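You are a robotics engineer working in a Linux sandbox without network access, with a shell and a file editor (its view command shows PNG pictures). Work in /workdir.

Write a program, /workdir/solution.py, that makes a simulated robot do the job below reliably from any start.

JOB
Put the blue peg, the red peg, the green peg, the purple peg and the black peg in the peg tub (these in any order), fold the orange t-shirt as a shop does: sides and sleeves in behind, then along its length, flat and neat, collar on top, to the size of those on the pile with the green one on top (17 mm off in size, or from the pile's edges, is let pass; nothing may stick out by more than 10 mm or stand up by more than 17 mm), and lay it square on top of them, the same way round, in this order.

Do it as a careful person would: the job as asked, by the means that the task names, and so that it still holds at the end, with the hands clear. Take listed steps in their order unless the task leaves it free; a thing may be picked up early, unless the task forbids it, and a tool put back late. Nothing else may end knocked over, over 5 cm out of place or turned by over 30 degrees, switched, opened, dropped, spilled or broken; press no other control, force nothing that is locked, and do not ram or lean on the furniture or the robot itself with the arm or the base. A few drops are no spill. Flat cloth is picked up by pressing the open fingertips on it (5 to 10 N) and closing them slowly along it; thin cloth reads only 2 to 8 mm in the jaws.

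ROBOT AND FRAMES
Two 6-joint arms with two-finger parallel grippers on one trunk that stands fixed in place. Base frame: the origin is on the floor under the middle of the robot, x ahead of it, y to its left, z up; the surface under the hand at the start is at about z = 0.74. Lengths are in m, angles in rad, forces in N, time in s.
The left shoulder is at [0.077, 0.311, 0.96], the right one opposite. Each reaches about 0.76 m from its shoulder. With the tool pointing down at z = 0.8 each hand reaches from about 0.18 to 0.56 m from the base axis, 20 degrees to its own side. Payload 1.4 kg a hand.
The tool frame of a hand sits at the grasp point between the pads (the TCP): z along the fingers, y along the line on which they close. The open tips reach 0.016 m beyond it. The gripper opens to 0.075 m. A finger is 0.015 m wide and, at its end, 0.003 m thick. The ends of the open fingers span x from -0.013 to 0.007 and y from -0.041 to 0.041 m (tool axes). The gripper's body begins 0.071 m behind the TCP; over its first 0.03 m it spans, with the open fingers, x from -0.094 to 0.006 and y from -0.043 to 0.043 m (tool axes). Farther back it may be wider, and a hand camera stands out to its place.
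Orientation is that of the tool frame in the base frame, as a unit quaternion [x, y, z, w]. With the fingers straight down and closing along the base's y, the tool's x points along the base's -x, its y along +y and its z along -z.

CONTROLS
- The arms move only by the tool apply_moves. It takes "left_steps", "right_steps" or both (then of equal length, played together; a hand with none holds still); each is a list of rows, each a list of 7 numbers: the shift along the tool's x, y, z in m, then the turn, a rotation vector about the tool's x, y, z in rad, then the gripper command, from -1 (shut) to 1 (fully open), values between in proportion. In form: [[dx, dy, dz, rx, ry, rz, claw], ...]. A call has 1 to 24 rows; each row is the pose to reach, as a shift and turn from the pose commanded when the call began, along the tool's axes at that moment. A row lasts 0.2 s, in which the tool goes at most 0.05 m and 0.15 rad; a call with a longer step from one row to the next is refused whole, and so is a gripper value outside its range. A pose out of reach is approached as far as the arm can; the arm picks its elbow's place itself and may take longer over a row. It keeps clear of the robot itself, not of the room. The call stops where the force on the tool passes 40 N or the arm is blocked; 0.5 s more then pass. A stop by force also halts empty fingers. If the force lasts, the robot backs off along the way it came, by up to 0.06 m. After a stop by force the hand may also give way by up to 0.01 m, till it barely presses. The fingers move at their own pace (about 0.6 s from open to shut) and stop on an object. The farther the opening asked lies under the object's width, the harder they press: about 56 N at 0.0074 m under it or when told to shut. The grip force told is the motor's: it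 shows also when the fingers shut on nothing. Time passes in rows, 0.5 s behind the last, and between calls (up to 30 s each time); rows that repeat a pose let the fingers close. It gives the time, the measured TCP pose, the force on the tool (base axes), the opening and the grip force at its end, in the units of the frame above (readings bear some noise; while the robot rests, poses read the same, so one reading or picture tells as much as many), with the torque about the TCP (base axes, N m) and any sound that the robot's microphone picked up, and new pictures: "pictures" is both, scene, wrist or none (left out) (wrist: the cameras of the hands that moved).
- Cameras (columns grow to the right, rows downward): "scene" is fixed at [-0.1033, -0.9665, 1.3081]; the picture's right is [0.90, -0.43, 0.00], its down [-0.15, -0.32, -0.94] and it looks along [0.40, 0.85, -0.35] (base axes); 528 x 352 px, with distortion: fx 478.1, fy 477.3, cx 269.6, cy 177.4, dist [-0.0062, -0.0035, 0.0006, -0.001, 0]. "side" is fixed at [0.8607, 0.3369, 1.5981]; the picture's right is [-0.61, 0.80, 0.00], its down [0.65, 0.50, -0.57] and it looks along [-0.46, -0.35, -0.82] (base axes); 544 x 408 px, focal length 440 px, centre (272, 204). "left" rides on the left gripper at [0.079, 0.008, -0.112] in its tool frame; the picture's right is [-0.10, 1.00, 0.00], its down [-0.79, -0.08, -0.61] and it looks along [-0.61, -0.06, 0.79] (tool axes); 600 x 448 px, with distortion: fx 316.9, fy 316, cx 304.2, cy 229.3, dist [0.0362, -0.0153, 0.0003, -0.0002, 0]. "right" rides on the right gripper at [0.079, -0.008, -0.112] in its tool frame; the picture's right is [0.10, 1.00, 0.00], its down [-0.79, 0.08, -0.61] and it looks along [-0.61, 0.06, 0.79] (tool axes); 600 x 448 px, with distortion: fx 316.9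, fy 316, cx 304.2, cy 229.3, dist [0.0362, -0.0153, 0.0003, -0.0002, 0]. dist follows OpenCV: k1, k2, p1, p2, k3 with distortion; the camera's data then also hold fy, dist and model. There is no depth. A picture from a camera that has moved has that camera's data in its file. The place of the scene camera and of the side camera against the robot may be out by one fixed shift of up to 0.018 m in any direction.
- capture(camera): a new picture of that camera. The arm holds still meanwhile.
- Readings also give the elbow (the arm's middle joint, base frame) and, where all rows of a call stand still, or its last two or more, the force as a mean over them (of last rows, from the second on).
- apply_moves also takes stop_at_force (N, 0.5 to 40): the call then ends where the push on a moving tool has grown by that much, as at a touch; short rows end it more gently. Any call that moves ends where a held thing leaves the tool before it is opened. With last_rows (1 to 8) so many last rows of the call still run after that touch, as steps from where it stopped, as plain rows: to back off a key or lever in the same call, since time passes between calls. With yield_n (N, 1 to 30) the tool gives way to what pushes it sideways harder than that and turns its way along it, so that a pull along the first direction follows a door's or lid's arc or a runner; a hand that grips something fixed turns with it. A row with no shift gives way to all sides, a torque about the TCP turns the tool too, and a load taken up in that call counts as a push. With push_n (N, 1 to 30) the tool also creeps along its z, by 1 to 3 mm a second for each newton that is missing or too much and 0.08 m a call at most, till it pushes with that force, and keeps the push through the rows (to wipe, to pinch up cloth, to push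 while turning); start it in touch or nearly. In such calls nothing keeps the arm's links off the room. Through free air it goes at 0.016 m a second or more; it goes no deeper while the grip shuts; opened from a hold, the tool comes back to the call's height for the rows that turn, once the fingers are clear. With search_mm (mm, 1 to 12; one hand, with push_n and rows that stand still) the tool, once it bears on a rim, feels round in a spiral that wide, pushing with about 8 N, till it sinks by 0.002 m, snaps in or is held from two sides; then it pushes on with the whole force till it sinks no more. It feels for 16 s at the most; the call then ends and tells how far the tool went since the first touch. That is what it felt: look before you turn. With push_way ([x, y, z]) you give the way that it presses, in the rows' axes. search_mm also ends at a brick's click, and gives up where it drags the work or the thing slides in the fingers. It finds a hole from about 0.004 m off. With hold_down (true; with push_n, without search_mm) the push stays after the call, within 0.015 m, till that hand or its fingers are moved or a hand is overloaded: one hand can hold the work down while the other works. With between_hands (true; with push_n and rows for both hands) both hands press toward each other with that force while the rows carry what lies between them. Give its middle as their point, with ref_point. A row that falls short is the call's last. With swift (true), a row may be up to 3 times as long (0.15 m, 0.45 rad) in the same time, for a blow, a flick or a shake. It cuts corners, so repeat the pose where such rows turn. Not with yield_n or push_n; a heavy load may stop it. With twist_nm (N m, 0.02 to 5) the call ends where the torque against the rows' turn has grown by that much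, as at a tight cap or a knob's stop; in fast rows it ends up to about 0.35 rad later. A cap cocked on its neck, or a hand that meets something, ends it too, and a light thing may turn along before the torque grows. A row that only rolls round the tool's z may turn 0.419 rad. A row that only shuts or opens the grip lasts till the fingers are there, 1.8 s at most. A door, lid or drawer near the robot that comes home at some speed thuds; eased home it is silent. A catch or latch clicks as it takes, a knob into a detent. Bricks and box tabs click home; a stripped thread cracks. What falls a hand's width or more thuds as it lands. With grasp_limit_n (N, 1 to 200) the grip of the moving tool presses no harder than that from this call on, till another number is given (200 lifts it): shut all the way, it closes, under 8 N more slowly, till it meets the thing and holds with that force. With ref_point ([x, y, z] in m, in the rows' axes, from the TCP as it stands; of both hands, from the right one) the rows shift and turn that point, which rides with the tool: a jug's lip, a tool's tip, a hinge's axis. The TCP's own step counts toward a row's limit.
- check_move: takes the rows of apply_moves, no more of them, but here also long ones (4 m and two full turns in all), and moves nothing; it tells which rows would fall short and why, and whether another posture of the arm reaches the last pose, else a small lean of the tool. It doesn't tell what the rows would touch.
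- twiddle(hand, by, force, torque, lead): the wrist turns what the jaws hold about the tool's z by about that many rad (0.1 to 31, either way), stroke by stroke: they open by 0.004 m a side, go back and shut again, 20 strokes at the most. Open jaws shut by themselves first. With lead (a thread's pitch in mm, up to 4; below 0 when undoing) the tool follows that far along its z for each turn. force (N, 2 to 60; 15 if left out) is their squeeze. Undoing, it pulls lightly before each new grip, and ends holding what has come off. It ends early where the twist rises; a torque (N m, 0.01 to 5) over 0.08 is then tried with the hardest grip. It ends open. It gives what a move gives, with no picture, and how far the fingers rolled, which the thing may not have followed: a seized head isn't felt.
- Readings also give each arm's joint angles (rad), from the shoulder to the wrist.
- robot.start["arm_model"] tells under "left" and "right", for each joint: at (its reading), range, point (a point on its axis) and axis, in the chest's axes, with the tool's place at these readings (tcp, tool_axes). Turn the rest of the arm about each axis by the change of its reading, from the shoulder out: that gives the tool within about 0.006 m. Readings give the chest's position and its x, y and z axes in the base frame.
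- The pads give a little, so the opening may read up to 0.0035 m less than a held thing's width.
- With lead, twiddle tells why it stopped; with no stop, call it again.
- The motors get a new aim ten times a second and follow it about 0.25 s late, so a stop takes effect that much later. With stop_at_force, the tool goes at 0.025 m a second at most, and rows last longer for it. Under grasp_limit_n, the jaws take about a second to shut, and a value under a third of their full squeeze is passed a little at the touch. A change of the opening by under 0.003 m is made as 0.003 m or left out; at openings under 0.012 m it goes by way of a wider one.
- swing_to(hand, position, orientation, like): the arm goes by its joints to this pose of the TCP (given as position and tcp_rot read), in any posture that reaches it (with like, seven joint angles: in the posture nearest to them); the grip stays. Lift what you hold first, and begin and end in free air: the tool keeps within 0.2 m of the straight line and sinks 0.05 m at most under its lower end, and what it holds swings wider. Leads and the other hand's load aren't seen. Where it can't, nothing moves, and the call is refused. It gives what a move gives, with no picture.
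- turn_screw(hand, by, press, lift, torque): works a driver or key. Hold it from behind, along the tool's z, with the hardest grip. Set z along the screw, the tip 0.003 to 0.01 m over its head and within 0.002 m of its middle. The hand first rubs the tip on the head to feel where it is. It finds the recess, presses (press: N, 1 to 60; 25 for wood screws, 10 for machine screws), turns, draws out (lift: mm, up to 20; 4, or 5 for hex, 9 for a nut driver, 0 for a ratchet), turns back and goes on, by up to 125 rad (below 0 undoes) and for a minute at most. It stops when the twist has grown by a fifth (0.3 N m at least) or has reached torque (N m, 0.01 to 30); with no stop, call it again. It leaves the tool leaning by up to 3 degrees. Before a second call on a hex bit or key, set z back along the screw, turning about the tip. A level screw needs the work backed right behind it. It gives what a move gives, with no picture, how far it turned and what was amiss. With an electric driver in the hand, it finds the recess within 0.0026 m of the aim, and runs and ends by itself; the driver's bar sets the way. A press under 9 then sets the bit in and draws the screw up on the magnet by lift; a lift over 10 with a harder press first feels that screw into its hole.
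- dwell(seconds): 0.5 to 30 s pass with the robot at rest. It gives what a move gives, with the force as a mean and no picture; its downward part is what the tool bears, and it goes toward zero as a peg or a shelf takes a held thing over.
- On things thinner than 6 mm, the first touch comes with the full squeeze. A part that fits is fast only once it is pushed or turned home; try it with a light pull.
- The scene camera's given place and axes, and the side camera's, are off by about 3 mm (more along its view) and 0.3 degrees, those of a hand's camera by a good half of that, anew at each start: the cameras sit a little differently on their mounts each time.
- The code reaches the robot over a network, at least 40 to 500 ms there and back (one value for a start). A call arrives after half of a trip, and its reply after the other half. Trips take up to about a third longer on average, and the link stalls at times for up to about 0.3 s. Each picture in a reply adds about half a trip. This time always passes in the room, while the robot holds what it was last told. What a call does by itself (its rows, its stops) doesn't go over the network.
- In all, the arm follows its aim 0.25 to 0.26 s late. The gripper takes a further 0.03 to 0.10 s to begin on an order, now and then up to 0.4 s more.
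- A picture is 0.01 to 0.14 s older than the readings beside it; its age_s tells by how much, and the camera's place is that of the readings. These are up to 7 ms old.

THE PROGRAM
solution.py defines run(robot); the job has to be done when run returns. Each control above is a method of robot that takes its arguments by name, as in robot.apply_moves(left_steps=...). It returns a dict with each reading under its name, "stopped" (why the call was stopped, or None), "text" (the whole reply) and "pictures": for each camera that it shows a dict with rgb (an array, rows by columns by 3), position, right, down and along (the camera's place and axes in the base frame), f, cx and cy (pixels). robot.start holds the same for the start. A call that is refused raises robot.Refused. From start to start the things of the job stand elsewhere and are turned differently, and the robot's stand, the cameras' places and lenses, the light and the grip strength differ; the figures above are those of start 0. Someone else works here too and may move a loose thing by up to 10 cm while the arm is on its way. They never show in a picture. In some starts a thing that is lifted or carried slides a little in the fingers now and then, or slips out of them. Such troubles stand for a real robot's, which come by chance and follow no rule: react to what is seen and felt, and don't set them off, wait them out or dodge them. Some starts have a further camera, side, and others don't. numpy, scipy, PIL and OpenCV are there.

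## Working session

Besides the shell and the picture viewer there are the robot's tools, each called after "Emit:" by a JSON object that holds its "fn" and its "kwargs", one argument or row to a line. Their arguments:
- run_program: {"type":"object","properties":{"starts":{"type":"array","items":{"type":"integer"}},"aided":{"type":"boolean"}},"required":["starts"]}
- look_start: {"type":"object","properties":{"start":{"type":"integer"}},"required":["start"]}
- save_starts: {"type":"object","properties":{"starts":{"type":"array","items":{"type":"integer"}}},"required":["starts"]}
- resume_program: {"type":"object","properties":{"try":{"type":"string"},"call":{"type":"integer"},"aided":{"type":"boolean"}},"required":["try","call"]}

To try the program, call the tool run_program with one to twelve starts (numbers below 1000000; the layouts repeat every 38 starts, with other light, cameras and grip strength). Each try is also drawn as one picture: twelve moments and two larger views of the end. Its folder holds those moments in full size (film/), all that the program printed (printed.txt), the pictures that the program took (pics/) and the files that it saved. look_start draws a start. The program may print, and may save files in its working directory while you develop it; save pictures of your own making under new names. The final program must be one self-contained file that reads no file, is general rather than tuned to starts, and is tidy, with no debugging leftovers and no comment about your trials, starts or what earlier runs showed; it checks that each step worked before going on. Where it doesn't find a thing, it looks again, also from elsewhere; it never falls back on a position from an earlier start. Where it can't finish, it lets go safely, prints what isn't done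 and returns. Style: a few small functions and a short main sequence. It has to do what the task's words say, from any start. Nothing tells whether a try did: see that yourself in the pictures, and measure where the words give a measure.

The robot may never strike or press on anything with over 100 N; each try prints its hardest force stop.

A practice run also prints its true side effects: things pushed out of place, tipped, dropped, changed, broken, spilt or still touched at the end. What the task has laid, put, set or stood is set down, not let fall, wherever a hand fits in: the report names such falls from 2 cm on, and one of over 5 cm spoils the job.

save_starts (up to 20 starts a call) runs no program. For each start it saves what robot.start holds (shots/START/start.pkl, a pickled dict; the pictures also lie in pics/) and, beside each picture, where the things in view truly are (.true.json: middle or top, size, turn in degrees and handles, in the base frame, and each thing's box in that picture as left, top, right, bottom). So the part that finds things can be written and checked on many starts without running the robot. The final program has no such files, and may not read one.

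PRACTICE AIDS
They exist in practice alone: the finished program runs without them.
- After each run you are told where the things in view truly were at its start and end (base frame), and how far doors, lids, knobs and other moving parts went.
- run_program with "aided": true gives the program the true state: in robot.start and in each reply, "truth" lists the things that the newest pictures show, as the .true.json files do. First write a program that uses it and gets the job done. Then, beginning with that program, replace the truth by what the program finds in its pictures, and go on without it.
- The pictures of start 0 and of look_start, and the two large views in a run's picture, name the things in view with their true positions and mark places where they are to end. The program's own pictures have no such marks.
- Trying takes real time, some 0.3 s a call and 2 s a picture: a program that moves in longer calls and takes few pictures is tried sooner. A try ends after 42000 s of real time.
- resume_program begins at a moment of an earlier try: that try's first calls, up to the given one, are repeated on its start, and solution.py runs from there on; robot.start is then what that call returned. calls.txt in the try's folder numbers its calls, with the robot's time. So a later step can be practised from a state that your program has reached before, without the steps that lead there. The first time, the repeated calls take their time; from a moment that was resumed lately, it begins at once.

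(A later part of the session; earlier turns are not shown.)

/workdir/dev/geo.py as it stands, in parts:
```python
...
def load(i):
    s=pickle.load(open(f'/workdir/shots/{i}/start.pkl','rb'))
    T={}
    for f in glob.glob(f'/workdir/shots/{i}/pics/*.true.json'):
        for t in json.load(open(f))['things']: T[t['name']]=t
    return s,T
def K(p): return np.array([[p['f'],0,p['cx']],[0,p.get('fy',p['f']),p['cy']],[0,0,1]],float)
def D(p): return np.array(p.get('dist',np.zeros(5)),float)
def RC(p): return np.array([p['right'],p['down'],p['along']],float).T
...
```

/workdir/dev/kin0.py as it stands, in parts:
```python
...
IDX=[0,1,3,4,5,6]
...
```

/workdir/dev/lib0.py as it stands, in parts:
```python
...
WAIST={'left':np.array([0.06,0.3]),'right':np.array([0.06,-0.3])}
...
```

Emit:
{"fn": "run_program", "kwargs": {
  "starts": [2,9,12,16,24,28],
  "aided": true
}}

```text
start 2: the program ran to its end; ended at 76 s after 29 calls; force stops 0; side effects: none; picture: runs/005_start2/film.png
truly, at the start (base frame, m): blue peg middle [0.325, 0.356, 0.748], turned -26.0 degrees; peg tub top [0.59, 0.294, 0.744], turned -168.0 degrees; red peg middle [0.311, 0.255, 0.748], turned 12.0 degrees; green peg middle [0.422, 0.153, 0.748], turned 32.0 degrees; purple peg middle [0.44, 0.329, 0.748], turned -15.0 degrees; black peg middle [0.514, 0.11, 0.748], turned -3.0 degrees; orange t-shirt middle [0.551, -0.112, 0.742], its own corners (two of the hem, then the upper outer ends) [[0.323, -0.283, 0.742], [0.316, 0.05, 0.742], [0.661, 0.142, 0.743], [0.671, -0.362, 0.743]], the middle of its top edge [0.754, -0.108, 0.742], 100% lying open; peg tub middle [0.59, 0.294, 0.77], turned -78.0 degrees
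truly, at the end (base frame, m): blue peg middle [0.325, 0.356, 0.748], turned -26.0 degrees; peg tub top [0.59, 0.294, 0.744], turned -168.0 degrees; red peg middle [0.311, 0.255, 0.748], turned 12.0 degrees; green peg middle [0.422, 0.153, 0.748], turned 32.0 degrees; purple peg middle [0.44, 0.329, 0.748], turned -15.0 degrees; black peg middle [0.514, 0.11, 0.748], turned -3.0 degrees; orange t-shirt middle [0.551, -0.112, 0.742], its own corners (two of the hem, then the upper outer ends) [[0.323, -0.283, 0.742], [0.316, 0.05, 0.742], [0.661, 0.142, 0.743], [0.671, -0.362, 0.743]], the middle of its top edge [0.754, -0.108, 0.742], 100% lying open; folded green t-shirt middle [0.428, -0.499, 0.771], turned -87.0 degrees; folded cream t-shirt middle [0.428, -0.494, 0.75], turned -89.0 degrees; peg tub middle [0.59, 0.294, 0.77], turned -78.0 degrees
75 0.1 wall 75.1
 t 27.9 right pos [ 0.4173 -0.2961  1.0108] err mm [-1.2  2.3 -1.2] rot err [-0.3  1.3 -0.9] F [3.5, 1.0, 1.9] open 0.075 0.1 wall 83.7
 t 32.2 right pos [ 0.3848 -0.0346  0.91  ] err mm [-1.9  1.2  2.9] rot err [ 1.8 -0.1 -1.2] F [-4.9, -4.7, -0.6] open 0.075 0.0 wall 97.2
 t 35.1 right pos [ 0.3526 -0.3182  0.9201] err mm [-0.1 -0.1 -1.8] rot err [-0.7  1.5  0.9] F [3.5, 0.6, 0.8] open 0.075 0.1 wall 107.8
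 t 36.8 right pos [ 0.3043 -0.1388  0.9581] err mm [ 2.8 -2.5 -2.9] rot err [-0.  -1.4  0.4] F [-3.1, -1.7, -2.2] open 0.075 0.1 wall 114.0
 t 40.2 right pos [ 0.4267 -0.1391  0.9777] err mm [-2.  -0.2  3.2] rot err [-0.6 -1.8  1.4] F [-5.4, -1.8, -2.6] open 0.075 0.2 wall 123.3
 t 41.9 right pos [ 0.541  -0.1966  0.9019] err mm [ 4.1 -0.4  9.7] rot err [-0.4 -2.1  1.1] F [-4.0, -0.5, -0.6] open 0.075 0.0 wall 128.8
 t 45.8 right pos [ 0.3546 -0.1939  0.8813] err mm [-1.1 -4.9 -2.2] rot err [-1.   1.6 -1.7] F [3.9, 1.9, -0.1] open 0.075 0.0 wall 137.8
 t 47.7 right pos [ 0.3038 -0.133   0.9343] err mm [ 0.9 -3.  -7.1] rot err [-0.4 -0.4 -1.4] F [-1.3, -1.6, -2.4] open 0.075 0.0 wall 143.2
 t 54.2 left pos [ 0.4683 -0.0594  0.9597] err mm [-4.7  3.2 -2.2] rot err [ 0.   1.6 -0.3] F [-4.7, 3.4, -1.2] open 0.075 0.1 wall 159.2
 t 56.0 left pos [0.4729 0.1198 0.9115] err mm [ -7.6  -1.5 -12.6] rot err [-0.   2.8  0.7] F [4.6, -2.9, -0.2] open 0.075 0.1 wall 164.6
 t 57.9 left pos [ 0.4576 -0.0782  1.0011] err mm [-1.3 -3.6 11.2] rot err [-2.1 -0.8  0.3] F [-6.1, 5.3, -3.2] open 0.075 0.0 wall 169.3
 t 59.4 left pos [ 0.3877 -0.0368  0.9526] err mm [ -3.6  -0.8 -10. ] rot err [0.9 2.5 0.2] F [2.5, -3.9, 1.0] open 0.075 0.1 wall 174.8
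 t 60.9 left pos [0.4028 0.0038 0.9214] err mm [-1.5 -2.5  1.3] rot err [-0.4 -1.2  0.6] F [-4.9, 4.6, -1.7] open 0.075 0.1 wall 179.0
 t 62.8 left pos [ 0.3798 -0.0363  0.946 ] err mm [  1.    0.7 -10.3] rot err [ 1.8  1.4 -1.3] F [3.6, -3.0, 0.9] open 0.075 0.0 wall 184.0
 t 64.5 left pos [ 0.4231 -0.0018  0.9838] err mm [-1.4  1.4  4.1] rot err [-0.6 -1.5 -0.8] F [-4.1, 4.4, -2.6] open 0.075 0.0 wall 188.1
 t 67.0 left pos [ 0.4111 -0.0589  0.91  ] err mm [4.9 4.8 6.7] rot err [ 0.3 -1.7 -0.9] F [-5.7, 5.9, -3.0] open 0.075 0.0 wall 193.8
 t 70.7 left pos [ 0.367  -0.0129  0.9381] err mm [ -1.6   1.4 -11.1] rot err [1.3 1.5 1.4] F [4.1, -5.1, 1.6] open 0.075 0.0 wall 201.8
 t 73.0 left pos [ 0.3055 -0.0623  0.9421] err mm [ 2.3  9.8 -3.9] rot err [ 1.9 -0.  -0.7] F [1.0, -1.9, 1.4] open 0.075 0.0 wall 207.0

start 9: the program ran to its end; ended at 76 s after 29 calls; force stops 0; side effects: none; picture: runs/005_start9/film.png
truly, at the start (base frame, m): blue peg middle [0.367, 0.115, 0.748], turned 11.0 degrees; red peg middle [0.354, 0.045, 0.748], turned -2.0 degrees; green peg middle [0.368, -0.043, 0.748], turned -15.0 degrees; purple peg middle [0.51, 0.109, 0.748], turned 6.0 degrees; black peg middle [0.53, -0.066, 0.748], turned 7.0 degrees; orange t-shirt middle [0.616, -0.334, 0.742], its own corners (two of the hem, then the upper outer ends) [[0.381, -0.496, 0.742], [0.388, -0.163, 0.742], [0.736, -0.085, 0.743], [0.725, -0.589, 0.743]], the middle of its top edge [0.819, -0.339, 0.742], 100% lying open
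truly, at the end (base frame, m): blue peg middle [0.367, 0.115, 0.748], turned 11.0 degrees; peg tub top [0.677, 0.026, 0.744], turned 151.0 degrees; red peg middle [0.354, 0.045, 0.748], turned -2.0 degrees; green peg middle [0.368, -0.043, 0.748], turned -15.0 degrees; purple peg middle [0.51, 0.109, 0.748], turned 6.0 degrees; black peg middle [0.53, -0.066, 0.748], turned 7.0 degrees; orange t-shirt middle [0.616, -0.334, 0.742], its own corners (two of the hem, then the upper outer ends) [[0.381, -0.496, 0.742], [0.388, -0.163, 0.742], [0.736, -0.085, 0.743], [0.725, -0.589, 0.743]], the middle of its top edge [0.819, -0.339, 0.742], 100% lying open
71.1
 t 27.2 right pos [ 0.5376 -0.419   0.8971] err mm [ 0.7 -0.8  4.9] rot err [-1.4 -1.1  1.4] F [-7.8, 2.8, -1.2] open 0.0749 0.0 wall 79.8
 t 32.2 right pos [ 0.3329 -0.2632  0.9772] err mm [ 6.2 -1.4  9. ] rot err [ 0.7 -1.7 -2. ] F [2.8, 0.0, 0.3] open 0.0749 0.0 wall 93.2
 t 35.0 right pos [ 0.3491 -0.408   0.8811] err mm [-6.6  3.  -2.4] rot err [-0.8  1.6  0.7] F [-3.8, 0.2, 0.2] open 0.0749 0.0 wall 101.1
 t 36.8 right pos [ 0.3663 -0.2548  0.9938] err mm [ 5.4 -1.   0. ] rot err [-0.9 -1.5  0.5] F [-3.8, -1.3, -2.3] open 0.0749 0.1 wall 105.8
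 t 38.9 right pos [ 0.4053 -0.2479  1.0102] err mm [ 1.1 -0.2  1.3] rot err [-1.1 -1.5  1.2] F [-4.8, -1.0, -2.0] open 0.0749 0.0 wall 113.3
 t 40.5 right pos [ 0.457  -0.2967  0.9831] err mm [-1.9 -0.1 -6.8] rot err [-1.   2.4  0.6] F [5.3, -0.2, 2.1] open 0.0749 0.0 wall 118.3
 t 42.5 right pos [ 0.5195 -0.4827  0.974 ] err mm [3.7 4.9 7.9] rot err [ 0.3 -2.  -0.3] F [-5.8, 2.8, -2.5] open 0.0749 0.0 wall 125.9
 t 46.6 right pos [ 0.4494 -0.1961  0.9474] err mm [ 8.8  4.2 -4.8] rot err [ 1.4 -0.  -1. ] F [3.2, 0.8, 0.9] open 0.0749 0.0 wall 138.2
 t 53.8 left pos [ 0.4979 -0.1518  0.9043] err mm [ 5.1 -4.9 12.9] rot err [-1.9 -1.4  1.2] F [-5.7, 6.8, -1.1] open 0.0749 0.1 wall 155.1
 t 55.6 left pos [ 0.4197 -0.0628  0.9378] err mm [ -4.1  -1.3 -14.3] rot err [ 2.7  1.  -1.1] F [4.3, -5.7, 0.9] open 0.0749 0.1 wall 159.9
 t 57.5 left pos [ 0.3385 -0.0355  1.0793] err mm [ 11.1   0.5 -14. ] rot err [ 1.7 -0.6 -0.1] F [0.2, 1.5, -2.7] open 0.0749 0.0 wall 165.8
 t 60.4 left pos [ 0.4369 -0.0357  0.9321] err mm [-4.4 -4.2 11.3] rot err [-1.2  0.8  0. ] F [-0.5, -1.6, 2.0] open 0.0749 0.1 wall 172.3
 t 62.2 left pos [0.503  0.0145 1.0137] err mm [ 1.6 -1.1  9.5] rot err [-0.2 -2.3 -0.9] F [-6.7, 4.2, -3.1] open 0.0749 0.0 wall 177.0
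 t 64.3 left pos [ 0.3261 -0.0701  1.0583] err mm [  1.7   1.  -14.1] rot err [ 1.4 -0.3 -0.5] F [0.3, 0.0, -2.9] open 0.0749 0.1 wall 182.1
 t 67.2 left pos [ 0.3288 -0.0874  0.9806] err mm [  2.4   2.7 -13.4] rot err [1.7 1.9 1.3] F [2.8, -5.5, 0.6] open 0.0749 0.0 wall 188.2
 t 69.0 left pos [0.487  0.0108 1.0119] err mm [2.3 0.6 4.6] rot err [-0.2 -1.7 -0.5] F [-5.4, 4.1, -2.4] open 0.0749 0.0 wall 192.7
 t 71.1 left pos [ 0.4648 -0.0249  0.9113] err mm [ 4.2  8.  10.7] rot err [ 0.8 -1.2  0.1] F [0.2, 1.4, 2.2] open 0.0749 0.1 wall 197.4
 t 73.0 left pos [ 0.3339 -0.0746  1.0427] err mm [-0.1  0.9  2. ] rot err [-0.8 -2.  -0.6] F [-3.4, 5.9, -4.8] open 0.0749 0.1 wall 202.0

start 12: the program ran to its end; ended at 80 s after 29 calls; force stops 0; side effects: none; picture: runs/005_start12/film.png
truly, at the start (base frame, m): blue peg middle [0.357, 0.336, 0.748], turned 22.0 degrees; peg tub top [0.532, 0.241, 0.744], turned 147.0 degrees; red peg middle [0.21, 0.245, 0.748], turned -4.0 degrees; green peg middle [0.266, 0.101, 0.748], turned -43.0 degrees; purple peg middle [0.34, 0.251, 0.748], turned -2.0 degrees; black peg middle [0.374, 0.099, 0.748], turned -20.0 degrees; orange t-shirt middle [0.41, -0.199, 0.742], its own corners (two of the hem, then the upper outer ends) [[0.177, -0.364, 0.742], [0.18, -0.031, 0.742], [0.527, 0.052, 0.743], [0.523, -0.453, 0.743]], the middle of its top edge [0.613, -0.201, 0.742], 100% lying open; peg tub middle [0.532, 0.241, 0.77], turned -123.0 degrees
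truly, at the end (base frame, m): blue peg middle [0.357, 0.336, 0.748], turned 22.0 degrees; red peg middle [0.21, 0.245, 0.748], turned -4.0 degrees; green peg middle [0.266, 0.101, 0.748], turned -43.0 degrees; purple peg middle [0.34, 0.251, 0.748], turned -2.0 degrees; black peg middle [0.374, 0.099, 0.748], turned -20.0 degrees; orange t-shirt middle [0.41, -0.199, 0.742], its own corners (two of the hem, then the upper outer ends) [[0.177, -0.364, 0.742], [0.18, -0.031, 0.742], [0.527, 0.052, 0.743], [0.523, -0.453, 0.743]], the middle of its top edge [0.613, -0.201, 0.742], 100% lying open; folded green t-shirt middle [0.305, -0.552, 0.771], turned -95.0 degrees; folded cream t-shirt middle [0.304, -0.553, 0.75], turned -97.0 degrees; peg tub middle [0.532, 0.241, 0.77], turned -123.0 degrees
2 wall 71.0
 t 25.4 right pos [ 0.3528 -0.2707  0.8796] err mm [-2.9  5.3 -3.9] rot err [ 0.9  2.2 -0.3] F [2.8, 1.7, 0.8] open 0.0749 0.0 wall 76.6
 t 27.5 right pos [ 0.3026 -0.2174  0.9309] err mm [ -0.3  -0.4 -10.5] rot err [ 0.5  0.9 -1.2] F [0.1, -1.0, -2.5] open 0.0749 0.0 wall 83.6
 t 29.8 right pos [ 0.3646 -0.1246  0.9951] err mm [ 3.7 -5.8  1.3] rot err [-0.1 -1.8  0.4] F [-4.1, -3.2, -3.6] open 0.0749 0.0 wall 91.0
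 t 31.9 right pos [ 0.4037 -0.1137  1.0109] err mm [-0.5 -1.   2. ] rot err [-0.4 -1.8  1.4] F [-3.7, -2.3, -3.7] open 0.0749 0.0 wall 97.8
 t 33.8 right pos [ 0.2711 -0.0679  0.8734] err mm [-2.3 -2.9  2.2] rot err [-0.4  0.7  1. ] F [2.4, 0.3, 0.8] open 0.0749 0.1 wall 105.4
 t 35.6 right pos [ 0.3189 -0.0745  0.9026] err mm [-2.2 -1.7 -4.6] rot err [-1.8  1.4 -1. ] F [2.3, 2.2, 0.5] open 0.0749 0.1 wall 110.2
 t 37.1 right pos [ 0.4027 -0.0403  0.9142] err mm [0.2 3.3 5.3] rot err [ 1.1 -1.4 -0.6] F [-3.9, -2.6, -0.3] open 0.0749 0.0 wall 114.5
 t 40.6 right pos [ 0.4443 -0.0623  0.9498] err mm [ 3.7  3.  -2.4] rot err [ 1.7 -0.1 -1.3] F [1.0, -0.3, -0.6] open 0.0749 0.1 wall 124.1
 t 47.6 left pos [0.3707 0.0388 0.975 ] err mm [ 0.8 -0.5  3. ] rot err [-1.4 -0.2  1. ] F [-4.4, 3.6, -2.0] open 0.0749 0.0 wall 141.0
 t 49.9 left pos [ 0.3114 -0.0718  0.8731] err mm [-6.7  8.9  3.9] rot err [0.4 1.3 1.2] F [-4.3, 4.6, 0.2] open 0.0749 0.0 wall 146.9
 t 51.8 left pos [ 0.3039 -0.1137  0.9911] err mm [-1.   1.7 -6.6] rot err [ 1.2  1.2 -0.7] F [1.8, -1.6, 0.2] open 0.0749 0.1 wall 151.8
 t 56.0 left pos [ 0.3589 -0.0719  1.0405] err mm [  0.4   1.1 -12.2] rot err [ 2.5  0.7 -0.9] F [4.2, -4.7, 3.3] open 0.0749 0.1 wall 166.0
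 t 59.7 left pos [0.3647 0.0187 0.8758] err mm [-0.8 -0.7 11. ] rot err [-1.4  0.4  1.5] F [1.0, -0.1, 1.7] open 0.0749 0.0 wall 174.3
 t 63.5 left pos [ 0.3292 -0.1054  1.0237] err mm [ -3.8   6.6 -23. ] rot err [ 3.   3.2 -1.2] F [0.3, 1.0, -2.7] open 0.0749 0.0 wall 182.7
 t 67.0 left pos [0.3166 0.0002 0.8915] err mm [-0.6 -0.5 11.3] rot err [-1.5  0.8  1.5] F [0.0, 0.0, 2.2] open 0.0749 0.0 wall 190.7
 t 70.5 left pos [ 0.3722 -0.0359  0.9802] err mm [-5.8 -3.1 -9.1] rot err [ 0.9  1.6 -1.8] F [2.1, -3.7, 2.2] open 0.0749 0.1 wall 197.6
 t 72.2 left pos [ 0.3436 -0.0157  0.9782] err mm [ 0.5 -2.   2.1] rot err [-2.1 -0.2  0.9] F [-3.8, 3.3, -2.8] open 0.0749 0.0 wall 201.9
 t 76.0 left pos [ 0.3683 -0.0977  0.9564] err mm [-0.3  3.6  7.2] rot err [-0.5  0.5  1.5] F [2.0, -2.4, 2.0] open 0.0749 0.0 wall 209.3

start 16: the program ran to its end; ended at 61 s after 29 calls; force stops 0; side effects: none; picture: runs/005_start16/film.png
truly, at the start (base frame, m): blue peg middle [0.271, 0.24, 0.748], turned -169.0 degrees; peg tub top [0.614, 0.169, 0.744], turned -170.0 degrees; red peg middle [0.249, 0.157, 0.748], turned -14.0 degrees; green peg middle [0.394, 0.05, 0.748], turned 29.0 degrees; purple peg middle [0.398, 0.193, 0.748], turned 12.0 degrees; black peg middle [0.297, 0.007, 0.748], turned 15.0 degrees; orange t-shirt middle [0.443, -0.226, 0.742], its own corners (two of the hem, then the upper outer ends) [[0.227, -0.413, 0.742], [0.198, -0.081, 0.742], [0.535, 0.035, 0.743], [0.579, -0.468, 0.743]], the middle of its top edge [0.645, -0.209, 0.742], 100% lying open; peg tub middle [0.614, 0.169, 0.77], turned -80.0 degrees
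truly, at the end (base frame, m): blue peg middle [0.271, 0.24, 0.748], turned -169.0 degrees; peg tub top [0.614, 0.169, 0.744], turned -170.0 degrees; red peg middle [0.249, 0.157, 0.748], turned -14.0 degrees; green peg middle [0.394, 0.05, 0.748], turned 29.0 degrees; purple peg middle [0.398, 0.193, 0.748], turned 12.0 degrees; black peg middle [0.297, 0.007, 0.748], turned 15.0 degrees; orange t-shirt middle [0.443, -0.226, 0.742], its own corners (two of the hem, then the upper outer ends) [[0.227, -0.413, 0.742], [0.198, -0.081, 0.742], [0.535, 0.035, 0.743], [0.579, -0.468, 0.743]], the middle of its top edge [0.645, -0.209, 0.742], 100% lying open
22.8] rot err [-62.9 -11.7 126.4] F [-6.0, 0.1, -3.6] open 0.0749 0.1 wall 58.8
 t 20.1 right pos [ 0.5708 -0.3203  0.9644] err mm [273.6 -60.5  81.9] rot err [  18.4    1.5 -148.2] F [6.1, -0.9, 1.0] open 0.0749 0.0 wall 63.6
 t 21.4 right pos [ 0.565  -0.3161  0.9593] err mm [209.3 -13.1  75.8] rot err [  41.8    2.9 -153.5] F [7.4, -0.6, 1.2] open 0.0749 0.0 wall 68.7
 t 22.5 right pos [ 0.566  -0.3172  0.9657] err mm [263.1 -73.2  24.3] rot err [-31.8  -1.8 167.2] F [-1.4, 0.4, -2.9] open 0.0749 0.2 wall 72.7
 t 23.8 right pos [ 0.5204 -0.3376  0.9772] err mm [ 159.5 -191.8  -16.6] rot err [  18.3    9.5 -150.9] F [5.8, -1.5, 2.3] open 0.0749 0.2 wall 76.7
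 t 24.9 right pos [ 0.52   -0.3379  0.9737] err mm [ 115.8 -198.2  -35.2] rot err [   9.5    9.9 -110.6] F [4.5, -0.8, 0.9] open 0.0749 0.1 wall 80.8
 t 26.0 right pos [ 0.5205 -0.3377  0.9735] err mm [ 247.1 -245.7  102.3] rot err [   1.3   -5.  -101.5] F [3.3, -0.6, 2.0] open 0.0749 0.1 wall 85.2
 t 27.9 right pos [ 0.5029 -0.3807  1.0058] err mm [ 181.8 -280.9   98.6] rot err [   2.1   -3.9 -103.1] F [6.0, 1.2, 3.0] open 0.0749 0.1 wall 91.7
 t 32.5 left pos [ 0.3229 -0.0019  0.9222] err mm [-12.4   7.   -4.5] rot err [ 0.6  1.9 -1.2] F [-2.8, 4.1, -0.9] open 0.0749 0.0 wall 107.3
 t 37.0 left pos [ 0.4014 -0.0908  0.9836] err mm [ 0.9 11.3  4. ] rot err [0.8 0.3 2. ] F [-1.0, 2.6, -0.6] open 0.0749 0.0 wall 120.0
 t 38.7 left pos [ 0.4069 -0.1086  0.9297] err mm [ 2.6 -0.9  9.6] rot err [-0.5 -1.9 -0.9] F [-5.6, 7.0, -3.1] open 0.0749 0.1 wall 125.8
 t 40.5 left pos [ 0.3235 -0.1134  0.8779] err mm [ 5.4 -5.7  8.7] rot err [-1.4 -1.9 -0.1] F [-1.1, 0.1, 0.7] open 0.0749 0.1 wall 130.8
 t 44.8 left pos [ 0.354  -0.1027  1.0415] err mm [ -4.5  -2.7 -11.2] rot err [ 1.4  1.5 -2.1] F [3.7, -4.8, 2.8] open 0.0749 0.1 wall 141.4
 t 48.5 left pos [ 0.3655 -0.0089  0.8778] err mm [-0.  -1.3 13. ] rot err [-1.4  0.3  1.7] F [0.7, -0.3, 2.0] open 0.0749 0.0 wall 150.3
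 t 52.4 left pos [ 0.3295 -0.1337  1.0244] err mm [ -3.5   5.3 -22.3] rot err [ 2.6  2.5 -1.3] F [0.7, -0.9, -0.8] open 0.0749 0.0 wall 162.4
 t 54.0 left pos [ 0.3746 -0.0607  0.9756] err mm [ -3.4  -0.9 -13.7] rot err [0.8 2.7 0.5] F [5.0, -3.9, 1.1] open 0.0749 0.1 wall 168.5
 t 56.4 left pos [0.4202 0.0423 0.9442] err mm [-3.6 -4.2 -7.9] rot err [0.2 2.4 0.5] F [4.4, -3.3, 1.7] open 0.0749 0.1 wall 176.2
 t 58.4 left pos [ 0.3465 -0.036   0.9807] err mm [3.4 4.7 4.6] rot err [-0.2 -2.2 -0.9] F [-3.7, 5.2, -2.9] open 0.0749 0.0 wall 181.5

start 24: the program ran to its end; ended at 82 s after 29 calls; force stops 0; side effects: none; picture: runs/005_start24/film.png
truly, at the start (base frame, m): blue peg middle [0.423, 0.27, 0.748], turned -20.0 degrees; peg tub top [0.707, 0.121, 0.744], turned 154.0 degrees; red peg middle [0.36, 0.149, 0.748], turned -1.0 degrees; green peg middle [0.41, -0.002, 0.748], turned 12.0 degrees; purple peg middle [0.406, 0.198, 0.748], turned 175.0 degrees; black peg middle [0.437, 0.092, 0.748], turned -7.0 degrees; orange t-shirt middle [0.609, -0.233, 0.742], its own corners (two of the hem, then the upper outer ends) [[0.388, -0.413, 0.742], [0.368, -0.081, 0.742], [0.708, 0.026, 0.743], [0.739, -0.478, 0.743]], the middle of its top edge [0.811, -0.221, 0.742], 100% lying open; peg tub middle [0.707, 0.121, 0.77], turned -116.0 degrees
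truly, at the end (base frame, m): blue peg middle [0.423, 0.27, 0.748], turned -20.0 degrees; peg tub top [0.707, 0.121, 0.744], turned 154.0 degrees; red peg middle [0.36, 0.149, 0.748], turned -1.0 degrees; green peg middle [0.41, -0.002, 0.748], turned 12.0 degrees; purple peg middle [0.406, 0.198, 0.748], turned 175.0 degrees; black peg middle [0.437, 0.092, 0.748], turned -7.0 degrees; orange t-shirt middle [0.609, -0.233, 0.742], its own corners (two of the hem, then the upper outer ends) [[0.388, -0.413, 0.742], [0.368, -0.081, 0.742], [0.708, 0.026, 0.743], [0.739, -0.478, 0.743]], the middle of its top edge [0.811, -0.221, 0.742], 100% lying open
 0.075 0.0 wall 79.6
 t 30.0 right pos [ 0.38   -0.2492  1.0899] err mm [ 6.4 -3.5  4.1] rot err [-1.  -1.5 -0.1] F [1.5, -1.0, 0.9] open 0.075 0.1 wall 86.4
 t 32.1 right pos [ 0.4264 -0.255   0.973 ] err mm [-2.3  4.9 -1.5] rot err [ 1.3 -0.6  1.4] F [-4.1, 0.4, -2.1] open 0.075 0.1 wall 94.1
 t 35.0 right pos [ 0.4761 -0.2552  1.0436] err mm [ 1.3 -4.9 -6.4] rot err [-0.6  1.6 -2.1] F [4.4, 0.6, 2.2] open 0.075 0.1 wall 102.9
 t 38.5 right pos [ 0.5356 -0.3186  0.8952] err mm [-1.3 -1.4  3. ] rot err [-1.5 -0.9  0.9] F [-7.6, -0.3, -1.0] open 0.075 0.1 wall 112.4
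 t 42.2 right pos [ 0.3544 -0.3141  0.8824] err mm [-1.3 -4.1 -1.1] rot err [-0.7  1.  -1.9] F [4.0, -1.2, 1.6] open 0.075 0.0 wall 121.5
 t 44.0 right pos [ 0.3631 -0.1559  0.9932] err mm [ 2.2 -3.1 -0.6] rot err [-0.7 -1.8  0.8] F [-3.8, -2.4, -3.7] open 0.075 0.1 wall 128.4
 t 45.9 right pos [ 0.4028 -0.1492  1.0104] err mm [-1.4 -2.5  1.5] rot err [-1.  -1.4  1.4] F [-4.7, -0.8, -3.5] open 0.075 0.1 wall 133.4
 t 47.4 right pos [ 0.4574 -0.1977  0.9827] err mm [-1.5 -2.1 -7.2] rot err [-1.7  1.8  0.2] F [3.9, 0.4, 1.1] open 0.075 0.0 wall 138.0
 t 52.5 left pos [0.5146 0.0209 0.9491] err mm [-11.9   4.1   3.3] rot err [ 0.   1.5 -1.5] F [-5.4, 2.0, -1.7] open 0.075 0.0 wall 154.0
 t 57.2 left pos [ 0.4042 -0.1181  0.9304] err mm [-0.1 -3.4 10.3] rot err [-2.3  0.1  0.6] F [-5.1, 6.8, -2.6] open 0.075 0.0 wall 169.2
 t 61.2 left pos [ 0.3547 -0.1088  1.0404] err mm [ -3.8  -1.8 -12.3] rot err [ 1.5  1.8 -1.6] F [3.8, -4.6, 2.9] open 0.075 0.0 wall 178.0
 t 62.5 left pos [ 0.3318 -0.1457  1.0556] err mm [-1.2  0.3  8.9] rot err [-1.3 -1.  -1.1] F [-3.3, 3.3, -3.3] open 0.075 0.1 wall 181.7
 t 64.0 left pos [ 0.3753 -0.0677  0.9759] err mm [ -2.7  -0.9 -13.4] rot err [1.3 2.8 0.1] F [4.5, -4.4, 0.9] open 0.075 0.0 wall 185.7
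 t 66.1 left pos [0.4194 0.0368 0.9414] err mm [ -4.4  -2.7 -10.7] rot err [0.5 2.9 0.5] F [4.1, -3.6, 1.2] open 0.075 0.0 wall 190.3
 t 68.5 left pos [ 0.5528 -0.0623  0.916 ] err mm [ 2.7 -2.7 11.5] rot err [ 0.2 -2.4 -0.6] F [-3.1, 2.3, 0.6] open 0.075 0.1 wall 196.3
 t 71.3 left pos [0.3875 0.069  1.0506] err mm [ 6.7 -6.7  0.7] rot err [-2.  -0.2  0.7] F [4.2, -1.5, 1.9] open 0.075 0.0 wall 202.2
 t 74.4 left pos [ 0.5385 -0.0211  0.8934] err mm [ 0.9 -0.5  7.2] rot err [ 0.7 -1.9 -0.8] F [-6.8, 3.5, -1.8] open 0.075 0.0 wall 208.5
 t 78.7 left pos [ 0.4677 -0.0809  0.868 ] err mm [  0.1   7.  -19.6] rot err [2.  2.1 1.8] F [4.8, -4.2, -0.4] open 0.075 0.0 wall 217.4

start 28: the program ran to its end; ended at 69 s after 29 calls; force stops 0; side effects: none; picture: runs/005_start28/film.png
truly, at the start (base frame, m): blue peg middle [0.313, 0.163, 0.748], turned 19.0 degrees; red peg middle [0.338, -0.082, 0.748], turned -29.0 degrees; green peg middle [0.278, 0.016, 0.748], turned 32.0 degrees; purple peg middle [0.495, 0.095, 0.748], turned 1.0 degrees; black peg middle [0.385, 0.065, 0.748], turned -16.0 degrees; orange t-shirt middle [0.521, -0.334, 0.742], its own corners (two of the hem, then the upper outer ends) [[0.293, -0.506, 0.742], [0.286, -0.173, 0.742], [0.63, -0.079, 0.743], [0.641, -0.584, 0.743]], the middle of its top edge [0.724, -0.33, 0.742], 100% lying open; peg tub middle [0.636, 0.053, 0.77], turned -90.0 degrees
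truly, at the end (base frame, m): blue peg middle [0.313, 0.163, 0.748], turned 19.0 degrees; red peg middle [0.338, -0.082, 0.748], turned -29.0 degrees; green peg middle [0.278, 0.016, 0.748], turned 32.0 degrees; purple peg middle [0.495, 0.095, 0.748], turned 1.0 degrees; black peg middle [0.385, 0.065, 0.748], turned -16.0 degrees; orange t-shirt middle [0.521, -0.334, 0.742], its own corners (two of the hem, then the upper outer ends) [[0.293, -0.506, 0.742], [0.286, -0.173, 0.742], [0.63, -0.079, 0.743], [0.641, -0.584, 0.743]], the middle of its top edge [0.724, -0.33, 0.742], 100% lying open; folded green t-shirt middle [0.378, -0.775, 0.771], turned -115.0 degrees; folded cream t-shirt middle [0.376, -0.767, 0.75], turned -118.0 degrees
 81.2
 t 29.2 right pos [ 0.2963 -0.3698  0.882 ] err mm [-0.9 -2.  -0.5] rot err [-1.1 -0.4  1.2] F [-3.2, 1.0, -1.6] open 0.0749 0.1 wall 89.6
 t 30.7 right pos [ 0.3549 -0.4037  0.8808] err mm [-0.8  7.3 -2.7] rot err [ 1.4  0.9 -0.3] F [3.8, 0.2, 1.2] open 0.0749 0.0 wall 94.4
 t 32.4 right pos [ 0.303  -0.3515  0.9329] err mm [ 0.1  0.5 -8.5] rot err [ 1.   0.3 -1. ] F [0.1, -0.7, -1.7] open 0.0749 0.1 wall 100.1
 t 34.3 right pos [ 0.3624 -0.2582  0.9939] err mm [ 1.5 -4.4  0.1] rot err [-0.9 -1.3  0.7] F [-4.1, -1.4, -2.1] open 0.0749 0.2 wall 105.7
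 t 36.2 right pos [ 0.4027 -0.2487  1.0088] err mm [-1.5 -1.  -0.1] rot err [-0.9 -1.1  1.1] F [-4.9, -0.4, -2.7] open 0.0749 0.1 wall 111.0
 t 37.7 right pos [ 0.318  -0.2127  0.9045] err mm [-3.1 -4.9 -2.7] rot err [-1.2  1.9 -0.2] F [3.2, 0.1, 0.7] open 0.0749 0.1 wall 115.3
 t 39.5 right pos [ 0.4573 -0.2986  0.9923] err mm [-1.6 -2.   2.4] rot err [-1.1 -1.1  0.5] F [-3.4, 0.8, -3.3] open 0.0749 0.0 wall 121.5
 t 41.4 right pos [ 0.4002 -0.1762  0.9185] err mm [-2.3  2.4  9.6] rot err [ 1.4 -0.1 -0.5] F [0.5, -0.4, 1.8] open 0.0749 0.0 wall 127.3
 t 46.4 left pos [0.3957 0.0178 0.9566] err mm [-7.9  9.3 -0.8] rot err [0.1 1.8 1.2] F [-2.7, 3.4, -1.3] open 0.0749 0.1 wall 142.8
 t 48.1 left pos [ 0.5003 -0.1457  0.9055] err mm [ 7.5  1.2 14.1] rot err [-1.4 -2.  -0.3] F [-4.4, 5.2, -0.9] open 0.0749 0.1 wall 148.4
 t 49.9 left pos [ 0.4246 -0.061   0.9447] err mm [ 0.8  0.5 -7.4] rot err [ 2.   0.2 -0.7] F [4.5, -4.4, 1.5] open 0.0749 0.0 wall 154.1
 t 51.7 left pos [ 0.3386 -0.0364  1.0821] err mm [ 11.2  -0.4 -11.2] rot err [ 1.2 -0.7 -0. ] F [0.1, 0.8, -1.2] open 0.0749 0.1 wall 159.2
 t 55.2 left pos [ 0.2938 -0.0157  1.0147] err mm [ 0.2  0.7 -7.2] rot err [0.9 2.5 1.1] F [3.2, -3.6, 1.8] open 0.0749 0.2 wall 167.7
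 t 57.2 left pos [ 0.3749 -0.1051  0.8729] err mm [-5.   7.  -0.3] rot err [ 1.8 -0.3 -0.7] F [-2.7, 4.5, -0.2] open 0.0749 0.0 wall 173.0
 t 58.9 left pos [ 0.3719 -0.015   1.0066] err mm [  7.9  -3.7 -11.1] rot err [ 0.9 -1.  -0.8] F [0.3, -0.1, -2.8] open 0.0749 0.0 wall 177.8
 t 60.6 left pos [ 0.4348 -0.0307  0.9084] err mm [ -6.5   0.8 -12.4] rot err [1.1 2.7 0.3] F [3.6, -3.9, 0.6] open 0.0749 0.0 wall 185.4
 t 62.8 left pos [ 0.329  -0.0684  1.0797] err mm [4.6 2.7 7.3] rot err [-0.9 -2.3 -0.1] F [-3.5, 5.1, -3.7] open 0.0749 0.2 wall 190.6
 t 65.5 left pos [ 0.3274 -0.0883  0.982 ] err mm [  1.    1.8 -12. ] rot err [1.4 2.2 1.1] F [3.0, -4.9, 1.1] open 0.0749 0.1 wall 196.2
```

```bash
cd /workdir; ls -ld --time-style=full-iso runs/*; for d in runs/00[5-9]* runs/01*; do stat -c '%y %n' $d/solution.py $d/log.pkl; tail -1 $d/printed.txt; done
```

```text
drwxr-xr-x 3 agent agent 4096 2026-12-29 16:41:09.166180734 +0000 runs/003_start2
drwxr-xr-x 4 agent agent 4096 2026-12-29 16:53:16.098207303 +0000 runs/004_start2
drwxr-xr-x 4 agent agent 4096 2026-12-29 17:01:39.006225683 +0000 runs/005_start12
drwxr-xr-x 4 agent agent 4096 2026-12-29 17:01:12.642224720 +0000 runs/005_start16
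drwxr-xr-x 4 agent agent 4096 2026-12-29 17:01:38.110225651 +0000 runs/005_start2
drwxr-xr-x 4 agent agent 4096 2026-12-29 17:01:50.574226106 +0000 runs/005_start24
drwxr-xr-x 4 agent agent 4096 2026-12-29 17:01:28.802225311 +0000 runs/005_start28
drwxr-xr-x 4 agent agent 4096 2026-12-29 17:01:34.862225532 +0000 runs/005_start9
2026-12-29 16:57:51.290925136 +0000 runs/005_start12/solution.py
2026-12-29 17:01:28.130225286 +0000 runs/005_start12/log.pkl
 t 76.0 left pos [ 0.3683 -0.0977  0.9564] err mm [-0.3  3.6  7.2] rot err [-0.5  0.5  1.5] F [2.0, -2.4, 2.0] open 0.0749 0.0 wall 209.3
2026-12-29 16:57:53.957028387 +0000 runs/005_start16/solution.py
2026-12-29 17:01:01.874224326 +0000 runs/005_start16/log.pkl
 t 58.4 left pos [ 0.3465 -0.036   0.9807] err mm [3.4 4.7 4.6] rot err [-0.2 -2.2 -0.9] F [-3.7, 5.2, -2.9] open 0.0749 0.0 wall 181.5
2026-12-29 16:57:54.472499416 +0000 runs/005_start2/solution.py
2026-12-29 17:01:27.126225249 +0000 runs/005_start2/log.pkl
 t 73.0 left pos [ 0.3055 -0.0623  0.9421] err mm [ 2.3  9.8 -3.9] rot err [ 1.9 -0.  -0.7] F [1.0, -1.9, 1.4] open 0.075 0.0 wall 207.0
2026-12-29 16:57:53.971591936 +0000 runs/005_start24/solution.py
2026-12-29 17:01:38.858225678 +0000 runs/005_start24/log.pkl
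 t 78.7 left pos [ 0.4677 -0.0809  0.868 ] err mm [  0.1   7.  -19.6] rot err [2.  2.1 1.8] F [4.8, -4.2, -0.4] open 0.075 0.0 wall 217.4
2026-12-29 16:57:53.953272237 +0000 runs/005_start28/solution.py
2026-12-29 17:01:17.990224915 +0000 runs/005_start28/log.pkl
 t 65.5 left pos [ 0.3274 -0.0883  0.982 ] err mm [  1.    1.8 -12. ] rot err [1.4 2.2 1.1] F [3.0, -4.9, 1.1] open 0.0749 0.1 wall 196.2
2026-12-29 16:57:54.311592156 +0000 runs/005_start9/solution.py
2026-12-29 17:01:23.094225102 +0000 runs/005_start9/log.pkl
 t 73.0 left pos [ 0.3339 -0.0746  1.0427] err mm [-0.1  0.9  2. ] rot err [-0.8 -2.  -0.6] F [-3.4, 5.9, -4.8] open 0.0749 0.1 wall 202.0stat: cannot statx 'runs/01*/solution.py': No such file or directory
stat: cannot statx 'runs/01*/log.pkl': No such file or directory
tail: cannot open 'runs/01*/printed.txt' for reading: No such file or directory
```

```bash
cd /workdir; cat > dev/cal.py <<'E'
import sys; sys.path.insert(0,'/workdir/dev')
exec(open('/workdir/dev/lib0.py').read()); exec(open('/workdir/dev/kin0.py').read())
from geo import *
from scipy.optimize import least_squares
def orange(rgb):
    f=cv2.GaussianBlur(rgb.astype(np.float32),(0,0),0.8)+1
    r,g,b=f[...,0],f[...,1],f[...,2]
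    sat=(r-b)/r; hue=(g-b)/np.maximum(r-b,1)
    return (sat>0.42)&(hue>0.15)&(hue<0.62)&(r>70),sat,f
def outline(p,step=6):
    m,sat,f=orange(p['rgb'])
    m=cv2.morphologyEx(m.astype(np.uint8),cv2.MORPH_OPEN,np.ones((3,3)))
    cs,_=cv2.findContours(m,cv2.RETR_EXTERNAL,cv2.CHAIN_APPROX_NONE)
    out=[]
    for c in cs:
        if cv2.contourArea(c)<600: continue
        c=c[:,0].astype(np.float32); t=np.roll(c,-4,0)-np.roll(c,4,0); t/=np.linalg.norm(t,axis=1)[:,None]+1e-6
        n=np.c_[-t[:,1],t[:,0]]
        c=c[::step];n=n[::step]
        s=np.arange(-5,7.01,0.5); xy=(c[:,None]+n[:,None]*s[None,:,None]).astype(np.float32)
        ok=(xy.min((1,2))>1)&(xy[...,0].max(1)<598)&(xy[...,1].max(1)<446)
        F=cv2.remap(f,xy[...,0],xy[...,1],cv2.INTER_LINEAR)
        S=F[...,0]-F[...,2]
        ok&=(F[:,-1,2]>90)&(S[:,-1]/F[:,-1,0]<0.3)&(S[:,0]/F[:,0,0]>0.42)
        for i in np.nonzero(ok)[0]:
            w=np.clip((S[i]-S[i,-1])/(S[i,0]-S[i,-1]),0,1)
            out.append(c[i]+n[i]*(s[0]-0.25+w.sum()*0.5))
    if not out: return np.zeros((0,3))
    n=cv2.undistortPoints(np.array(out,float).reshape(-1,1,2),K(p),D(p)).reshape(-1,2)
    return np.c_[n,np.ones(len(n))]
HALF=np.array([[0,0.1665],[0.262,0.1665],[0.247,0.200],[0.346,0.2525],[0.405,0.165],[0.43,0.10],[0.437,0.066],[0.447,0.054],[0.436,0.028],[0.434,0.0]])
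def poly(h): return np.vstack([h,h[-2::-1]*[1,-1]])
def sdist(P,V):
    A=V;B=np.roll(V,-1,0);d=B-A
    t=np.clip(((P[:,None]-A)*d).sum(2)/(d*d).sum(1),0,1)
    e=P[:,None]-A-t[...,None]*d; dd=np.linalg.norm(e,axis=2); k=dd.argmin(1); i=np.arange(len(P))
    return dd[i,k]*np.sign(d[k,0]*e[i,k,1]-d[k,1]*e[i,k,0])
def getrun(d):
    st=pickle.load(open(d+'/start.pkl','rb')); L=pickle.load(open(d+'/log.pkl','rb'))
    sh=[t for t in st['truth'] if 'orange' in t['name']][0]; c=np.array(sh['own_corners'])[:,:2]
    o=(c[0]+c[1])/2; v=(c[1]-c[0])+(c[2]-c[3]); v/=np.linalg.norm(v); u=np.array([v[1],-v[0]])
    V=[]
    for tag,cmd,r in L:
        for h,p in r.get('pictures',{}).items():
            if h in WAIST:
                ray=outline(p)
                if len(ray)>30: V.append(dict(h=h,ray=ray,q=np.array(r[h+'_joint angles'])[IDX],p=np.array(r[h+'_position']),R=Rot.from_quat(r[h+'_tcp_rot']).as_matrix(),cp=np.array(p['position']),cR=RC(p),F=np.r_[r[h+'_contact_force'],r[h+'_wrist_torque']],cmd=cmd[h],pic=p))
    return st,V,o,np.array([u,v])
def resid(v,dp,dr,o,A,V):
    Rr=Rot.from_rotvec(dr).as_matrix(); c=v['p']+dp+Rr@(v['cp']-v['p']); d=v['ray']@(Rr@v['cR']).T
    t=(0.742-c[2])/d[:,2]; X=c[:2]+d[:,:2]*t[:,None]
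    return sdist((X-o)@A.T,V)*0.35/t
E
cat > dev/c1.py <<'E'
exec(open('/workdir/dev/cal.py').read())
runs=[getrun(f'/workdir/runs/005_start{i}') for i in (2,9,12,24,28)]
half=HALF.copy()
for it in range(3):
    pts=[]
    for st,V,o,A in runs:
        for v in V:
            f=lambda x: np.r_[resid(v,x[:3],x[3:],o,A,poly(half))*1000,x[:3]*30,x[3:]*5]
            x=v.get('x',np.zeros(6))
            for sc in ((10,1) if it==0 else (0.7,)): x=least_squares(f,x,loss='soft_l1' if sc>1 else 'cauchy',f_scale=sc).x
            v['x']=x; v['e']=np.median(np.abs(f(x)))
            Rr=Rot.from_rotvec(x[3:]).as_matrix(); c=v['p']+x[:3]+Rr@(v['cp']-v['p']); d=v['ray']@(Rr@v['cR']).T
            t=(0.742-c[2])/d[:,2]; X=((c[:2]+d[:,:2]*t[:,None])-o)@A.T
            if v['e']<1.5: pts.append(X[t<0.5])
    P=np.vstack(pts)
    def f(x):
        h=half+x.reshape(-1,2); return np.r_[sdist(P[::3],poly(h))*1000,x*100,x[[0,1,6,7,-1]]*1e5]
    half=half+least_squares(f,np.zeros(half.size),loss='cauchy',f_scale=1).x.reshape(-1,2)
    print(half.tolist(),np.median([v['e'] for r in runs for v in r[1]]))
im=np.full((1000,1100,3),255,np.uint8)
for x in P: cv2.circle(im,(int(550-x[1]*2000),int(950-x[0]*2000)),0,(0,0,0))
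cv2.polylines(im,[np.int32(np.c_[550-poly(half)[:,1]*2000,950-poly(half)[:,0]*2000])],True,(0,0,255))
cv2.imwrite('/workdir/dev/a.png',im)
pickle.dump((runs,half),open('/workdir/dev/cal.pkl','wb'))
for v in runs[0][1]: print(v['h'][0],len(v['ray']),(v['x'][:3]*1000).round(1),np.degrees(v['x'][3:]).round(1),round(v['e'],2),v['q'].round(1))
E
time python3 dev/c1.py
```

```text
[[4.1667986124427093e-07, 0.16650186493791005], [0.26267924349410116, 0.16635352983373367], [0.2480669004855745, 0.2010806083843736], [0.3460019882923843, 0.25250560419976487], [0.40013909513881635, 0.17092321106147856], [0.43463819568607387, 0.0902090799941794], [0.4445274140781741, 0.04881936158510884], [0.475579873037391, 0.10889000402535001], [0.4359058445715054, 0.0236026058987759], [0.4340996998714208, -2.4308865727640297e-09]] 0.3870663995214191
[[5.901872697026974e-07, 0.16650263860047487], [0.26292443042986174, 0.16629128236349086], [0.24883220661294866, 0.20210568467320889], [0.3460037338412047, 0.2525105479036836], [0.39940792616161996, 0.1711519630477138], [0.43352104395598773, 0.09251011933631231], [0.4454158754799896, 0.05772901187851055], [0.47770387636800704, 0.11198433950912892], [0.43706521730543496, 0.02525155812246442], [0.4343738061009052, -4.464712335261624e-09]] 0.2602269470987091
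[[8.593684305567084e-07, 0.16650233850726287], [0.2634143223453017, 0.16623854920329348], [0.2492100203631727, 0.20368085668492997], [0.3460055918372695, 0.25251521040167546], [0.39963537343852773, 0.16990287907744295], [0.4309621023579772, 0.09782129999624208], [0.4461652579538536, 0.0598899195130428], [0.4852978967733216, 0.1124287130047558], [0.4378532528351732, 0.027122517166384058], [0.4348350566427363, 7.57201850488032e-10]] 0.2546728347034649
r 76 [  0.7  -4.6 -51.2] [-2.1 -9.7  3.7] 0.28 [-0.   0.4  1.5  1.2  1.6  0.8]
r 65 [-38.4  14.4  16.4] [-4.4 -5.7 -3.4] 0.47 [ 0.3  0.4  1.6  0.5  1.7 -1.2]
r 66 [-12.6  37.  -14.8] [-5.2 -6.9 -1.1] 0.45 [0.4 0.6 1.4 0.5 1.5 0.9]
r 106 [ 7.8 -1.1  2.3] [ 0.3 -2.3  2.6] 0.37 [ 0.1  0.3  1.4  1.   1.6 -0.7]
r 95 [ -7.9 -18.1  -8.1] [ 0.8 -5.3  4.3] 0.55 [0.5 0.3 1.3 1.  1.5 0.9]
r 103 [-5.3 -3.3 10.4] [-0.2 -2.3  2.1] 0.16 [ 0.4 -0.3  2.1  0.7  1.7 -0.7]
r 76 [-21.7   3.6   5. ] [ 0.4 -4.9  2.2] 0.29 [0.7 0.1 1.3 1.3 1.6 0.2]
r 101 [-22.1 -15.6 -53.4] [ -0.8 -13.3   6.3] 0.18 [0.  0.7 0.9 1.4 1.6 1.3]
r 80 [-13.2  -7.3 -15.1] [-0.6 -6.1  4.1] 0.63 [-0.   0.1  1.7  1.   1.6  0.3]
r 98 [55.4 37.6 20.9] [-9.3 10.   7.2] 0.11 [ 0.8  0.5  1.4  1.   1.6 -1.3]
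r 140 [-3.5 -1.3  5.2] [-1.  -2.5  3. ] 0.2 [ 0.1 -0.2  2.2  0.6  1.6 -0.6]
r 84 [-1.9  0.5  1.7] [ 1.6 -3.3  3. ] 0.22 [ 0.7 -0.   1.9  0.9  1.6 -0.4]
r 111 [-10.5   1.6  -0. ] [ 0.2 -4.2  3.8] 0.37 [0.3 0.5 1.2 1.3 1.6 0.9]
r 110 [-15.9 -21.9 -35.8] [  1.  -11.4   7.5] 0.29 [0.1 1.  0.7 1.4 1.6 1.2]
r 124 [-2.8  2.3  6.3] [-0.7 -2.3  1.8] 0.17 [ 0.4  0.   2.2  0.5  1.6 -0.6]
r 89 [-2.8 13.  11.9] [-1.3 -2.9  2. ] 0.16 [ 0.7 -0.   2.   0.9  1.6 -0.9]
l 98 [  71.8 -193.3 -143.2] [  6.6 -20.6  10.3] 12.51 [0.7 0.7 1.1 0.7 1.5 0.2]
l 170 [-64.8 -57.   35.7] [18.7 -3.8  2.1] 12.74 [ 0.5  0.4  1.7  0.6  1.6 -0.5]
l 111 [ 282.8 -142.9   -2.7] [41.8 39.  22.1] 26.39 [ 0.8  0.8  0.7  1.1  1.6 -0.7]
l 121 [ -70.  -315.1  167.7] [57.3 -5.   9.8] 39.41 [ 0.9  0.3  1.7  0.5  1.6 -1. ]
l 109 [ 3.5 -3.7  4.8] [-0.5 -0.3  0.7] 0.15 [ 0.8  0.5  1.4  0.9  1.6 -1. ]
l 101 [-1.8  3.7 -4.2] [-0.8  0.   0.3] 0.19 [ 0.9  0.3  1.7  0.5  1.6 -0.4]
l 111 [-2.1 -0.8  1.6] [-1.  -0.6  0.8] 0.27 [ 0.7  0.5  1.2  1.   1.6 -0.2]
l 129 [-1.2  1.  -0.9] [-0.4 -0.6  1.1] 0.17 [0.7 1.  0.7 1.3 1.6 0.8]
l 93 [ 2.5 -0.7  7.5] [0.5 0.6 1.7] 0.08 [ 0.9  0.5  1.4  1.   1.6 -1. ]
l 88 [-0.1 -0.  -1.7] [-0.  -0.1  0.8] 0.1 [1.  0.5 1.4 0.9 1.6 0.1]<string>:24: RuntimeWarning: invalid value encountered in divide

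real	0m22.323s
user	0m25.915s
sys	0m0.560s
```

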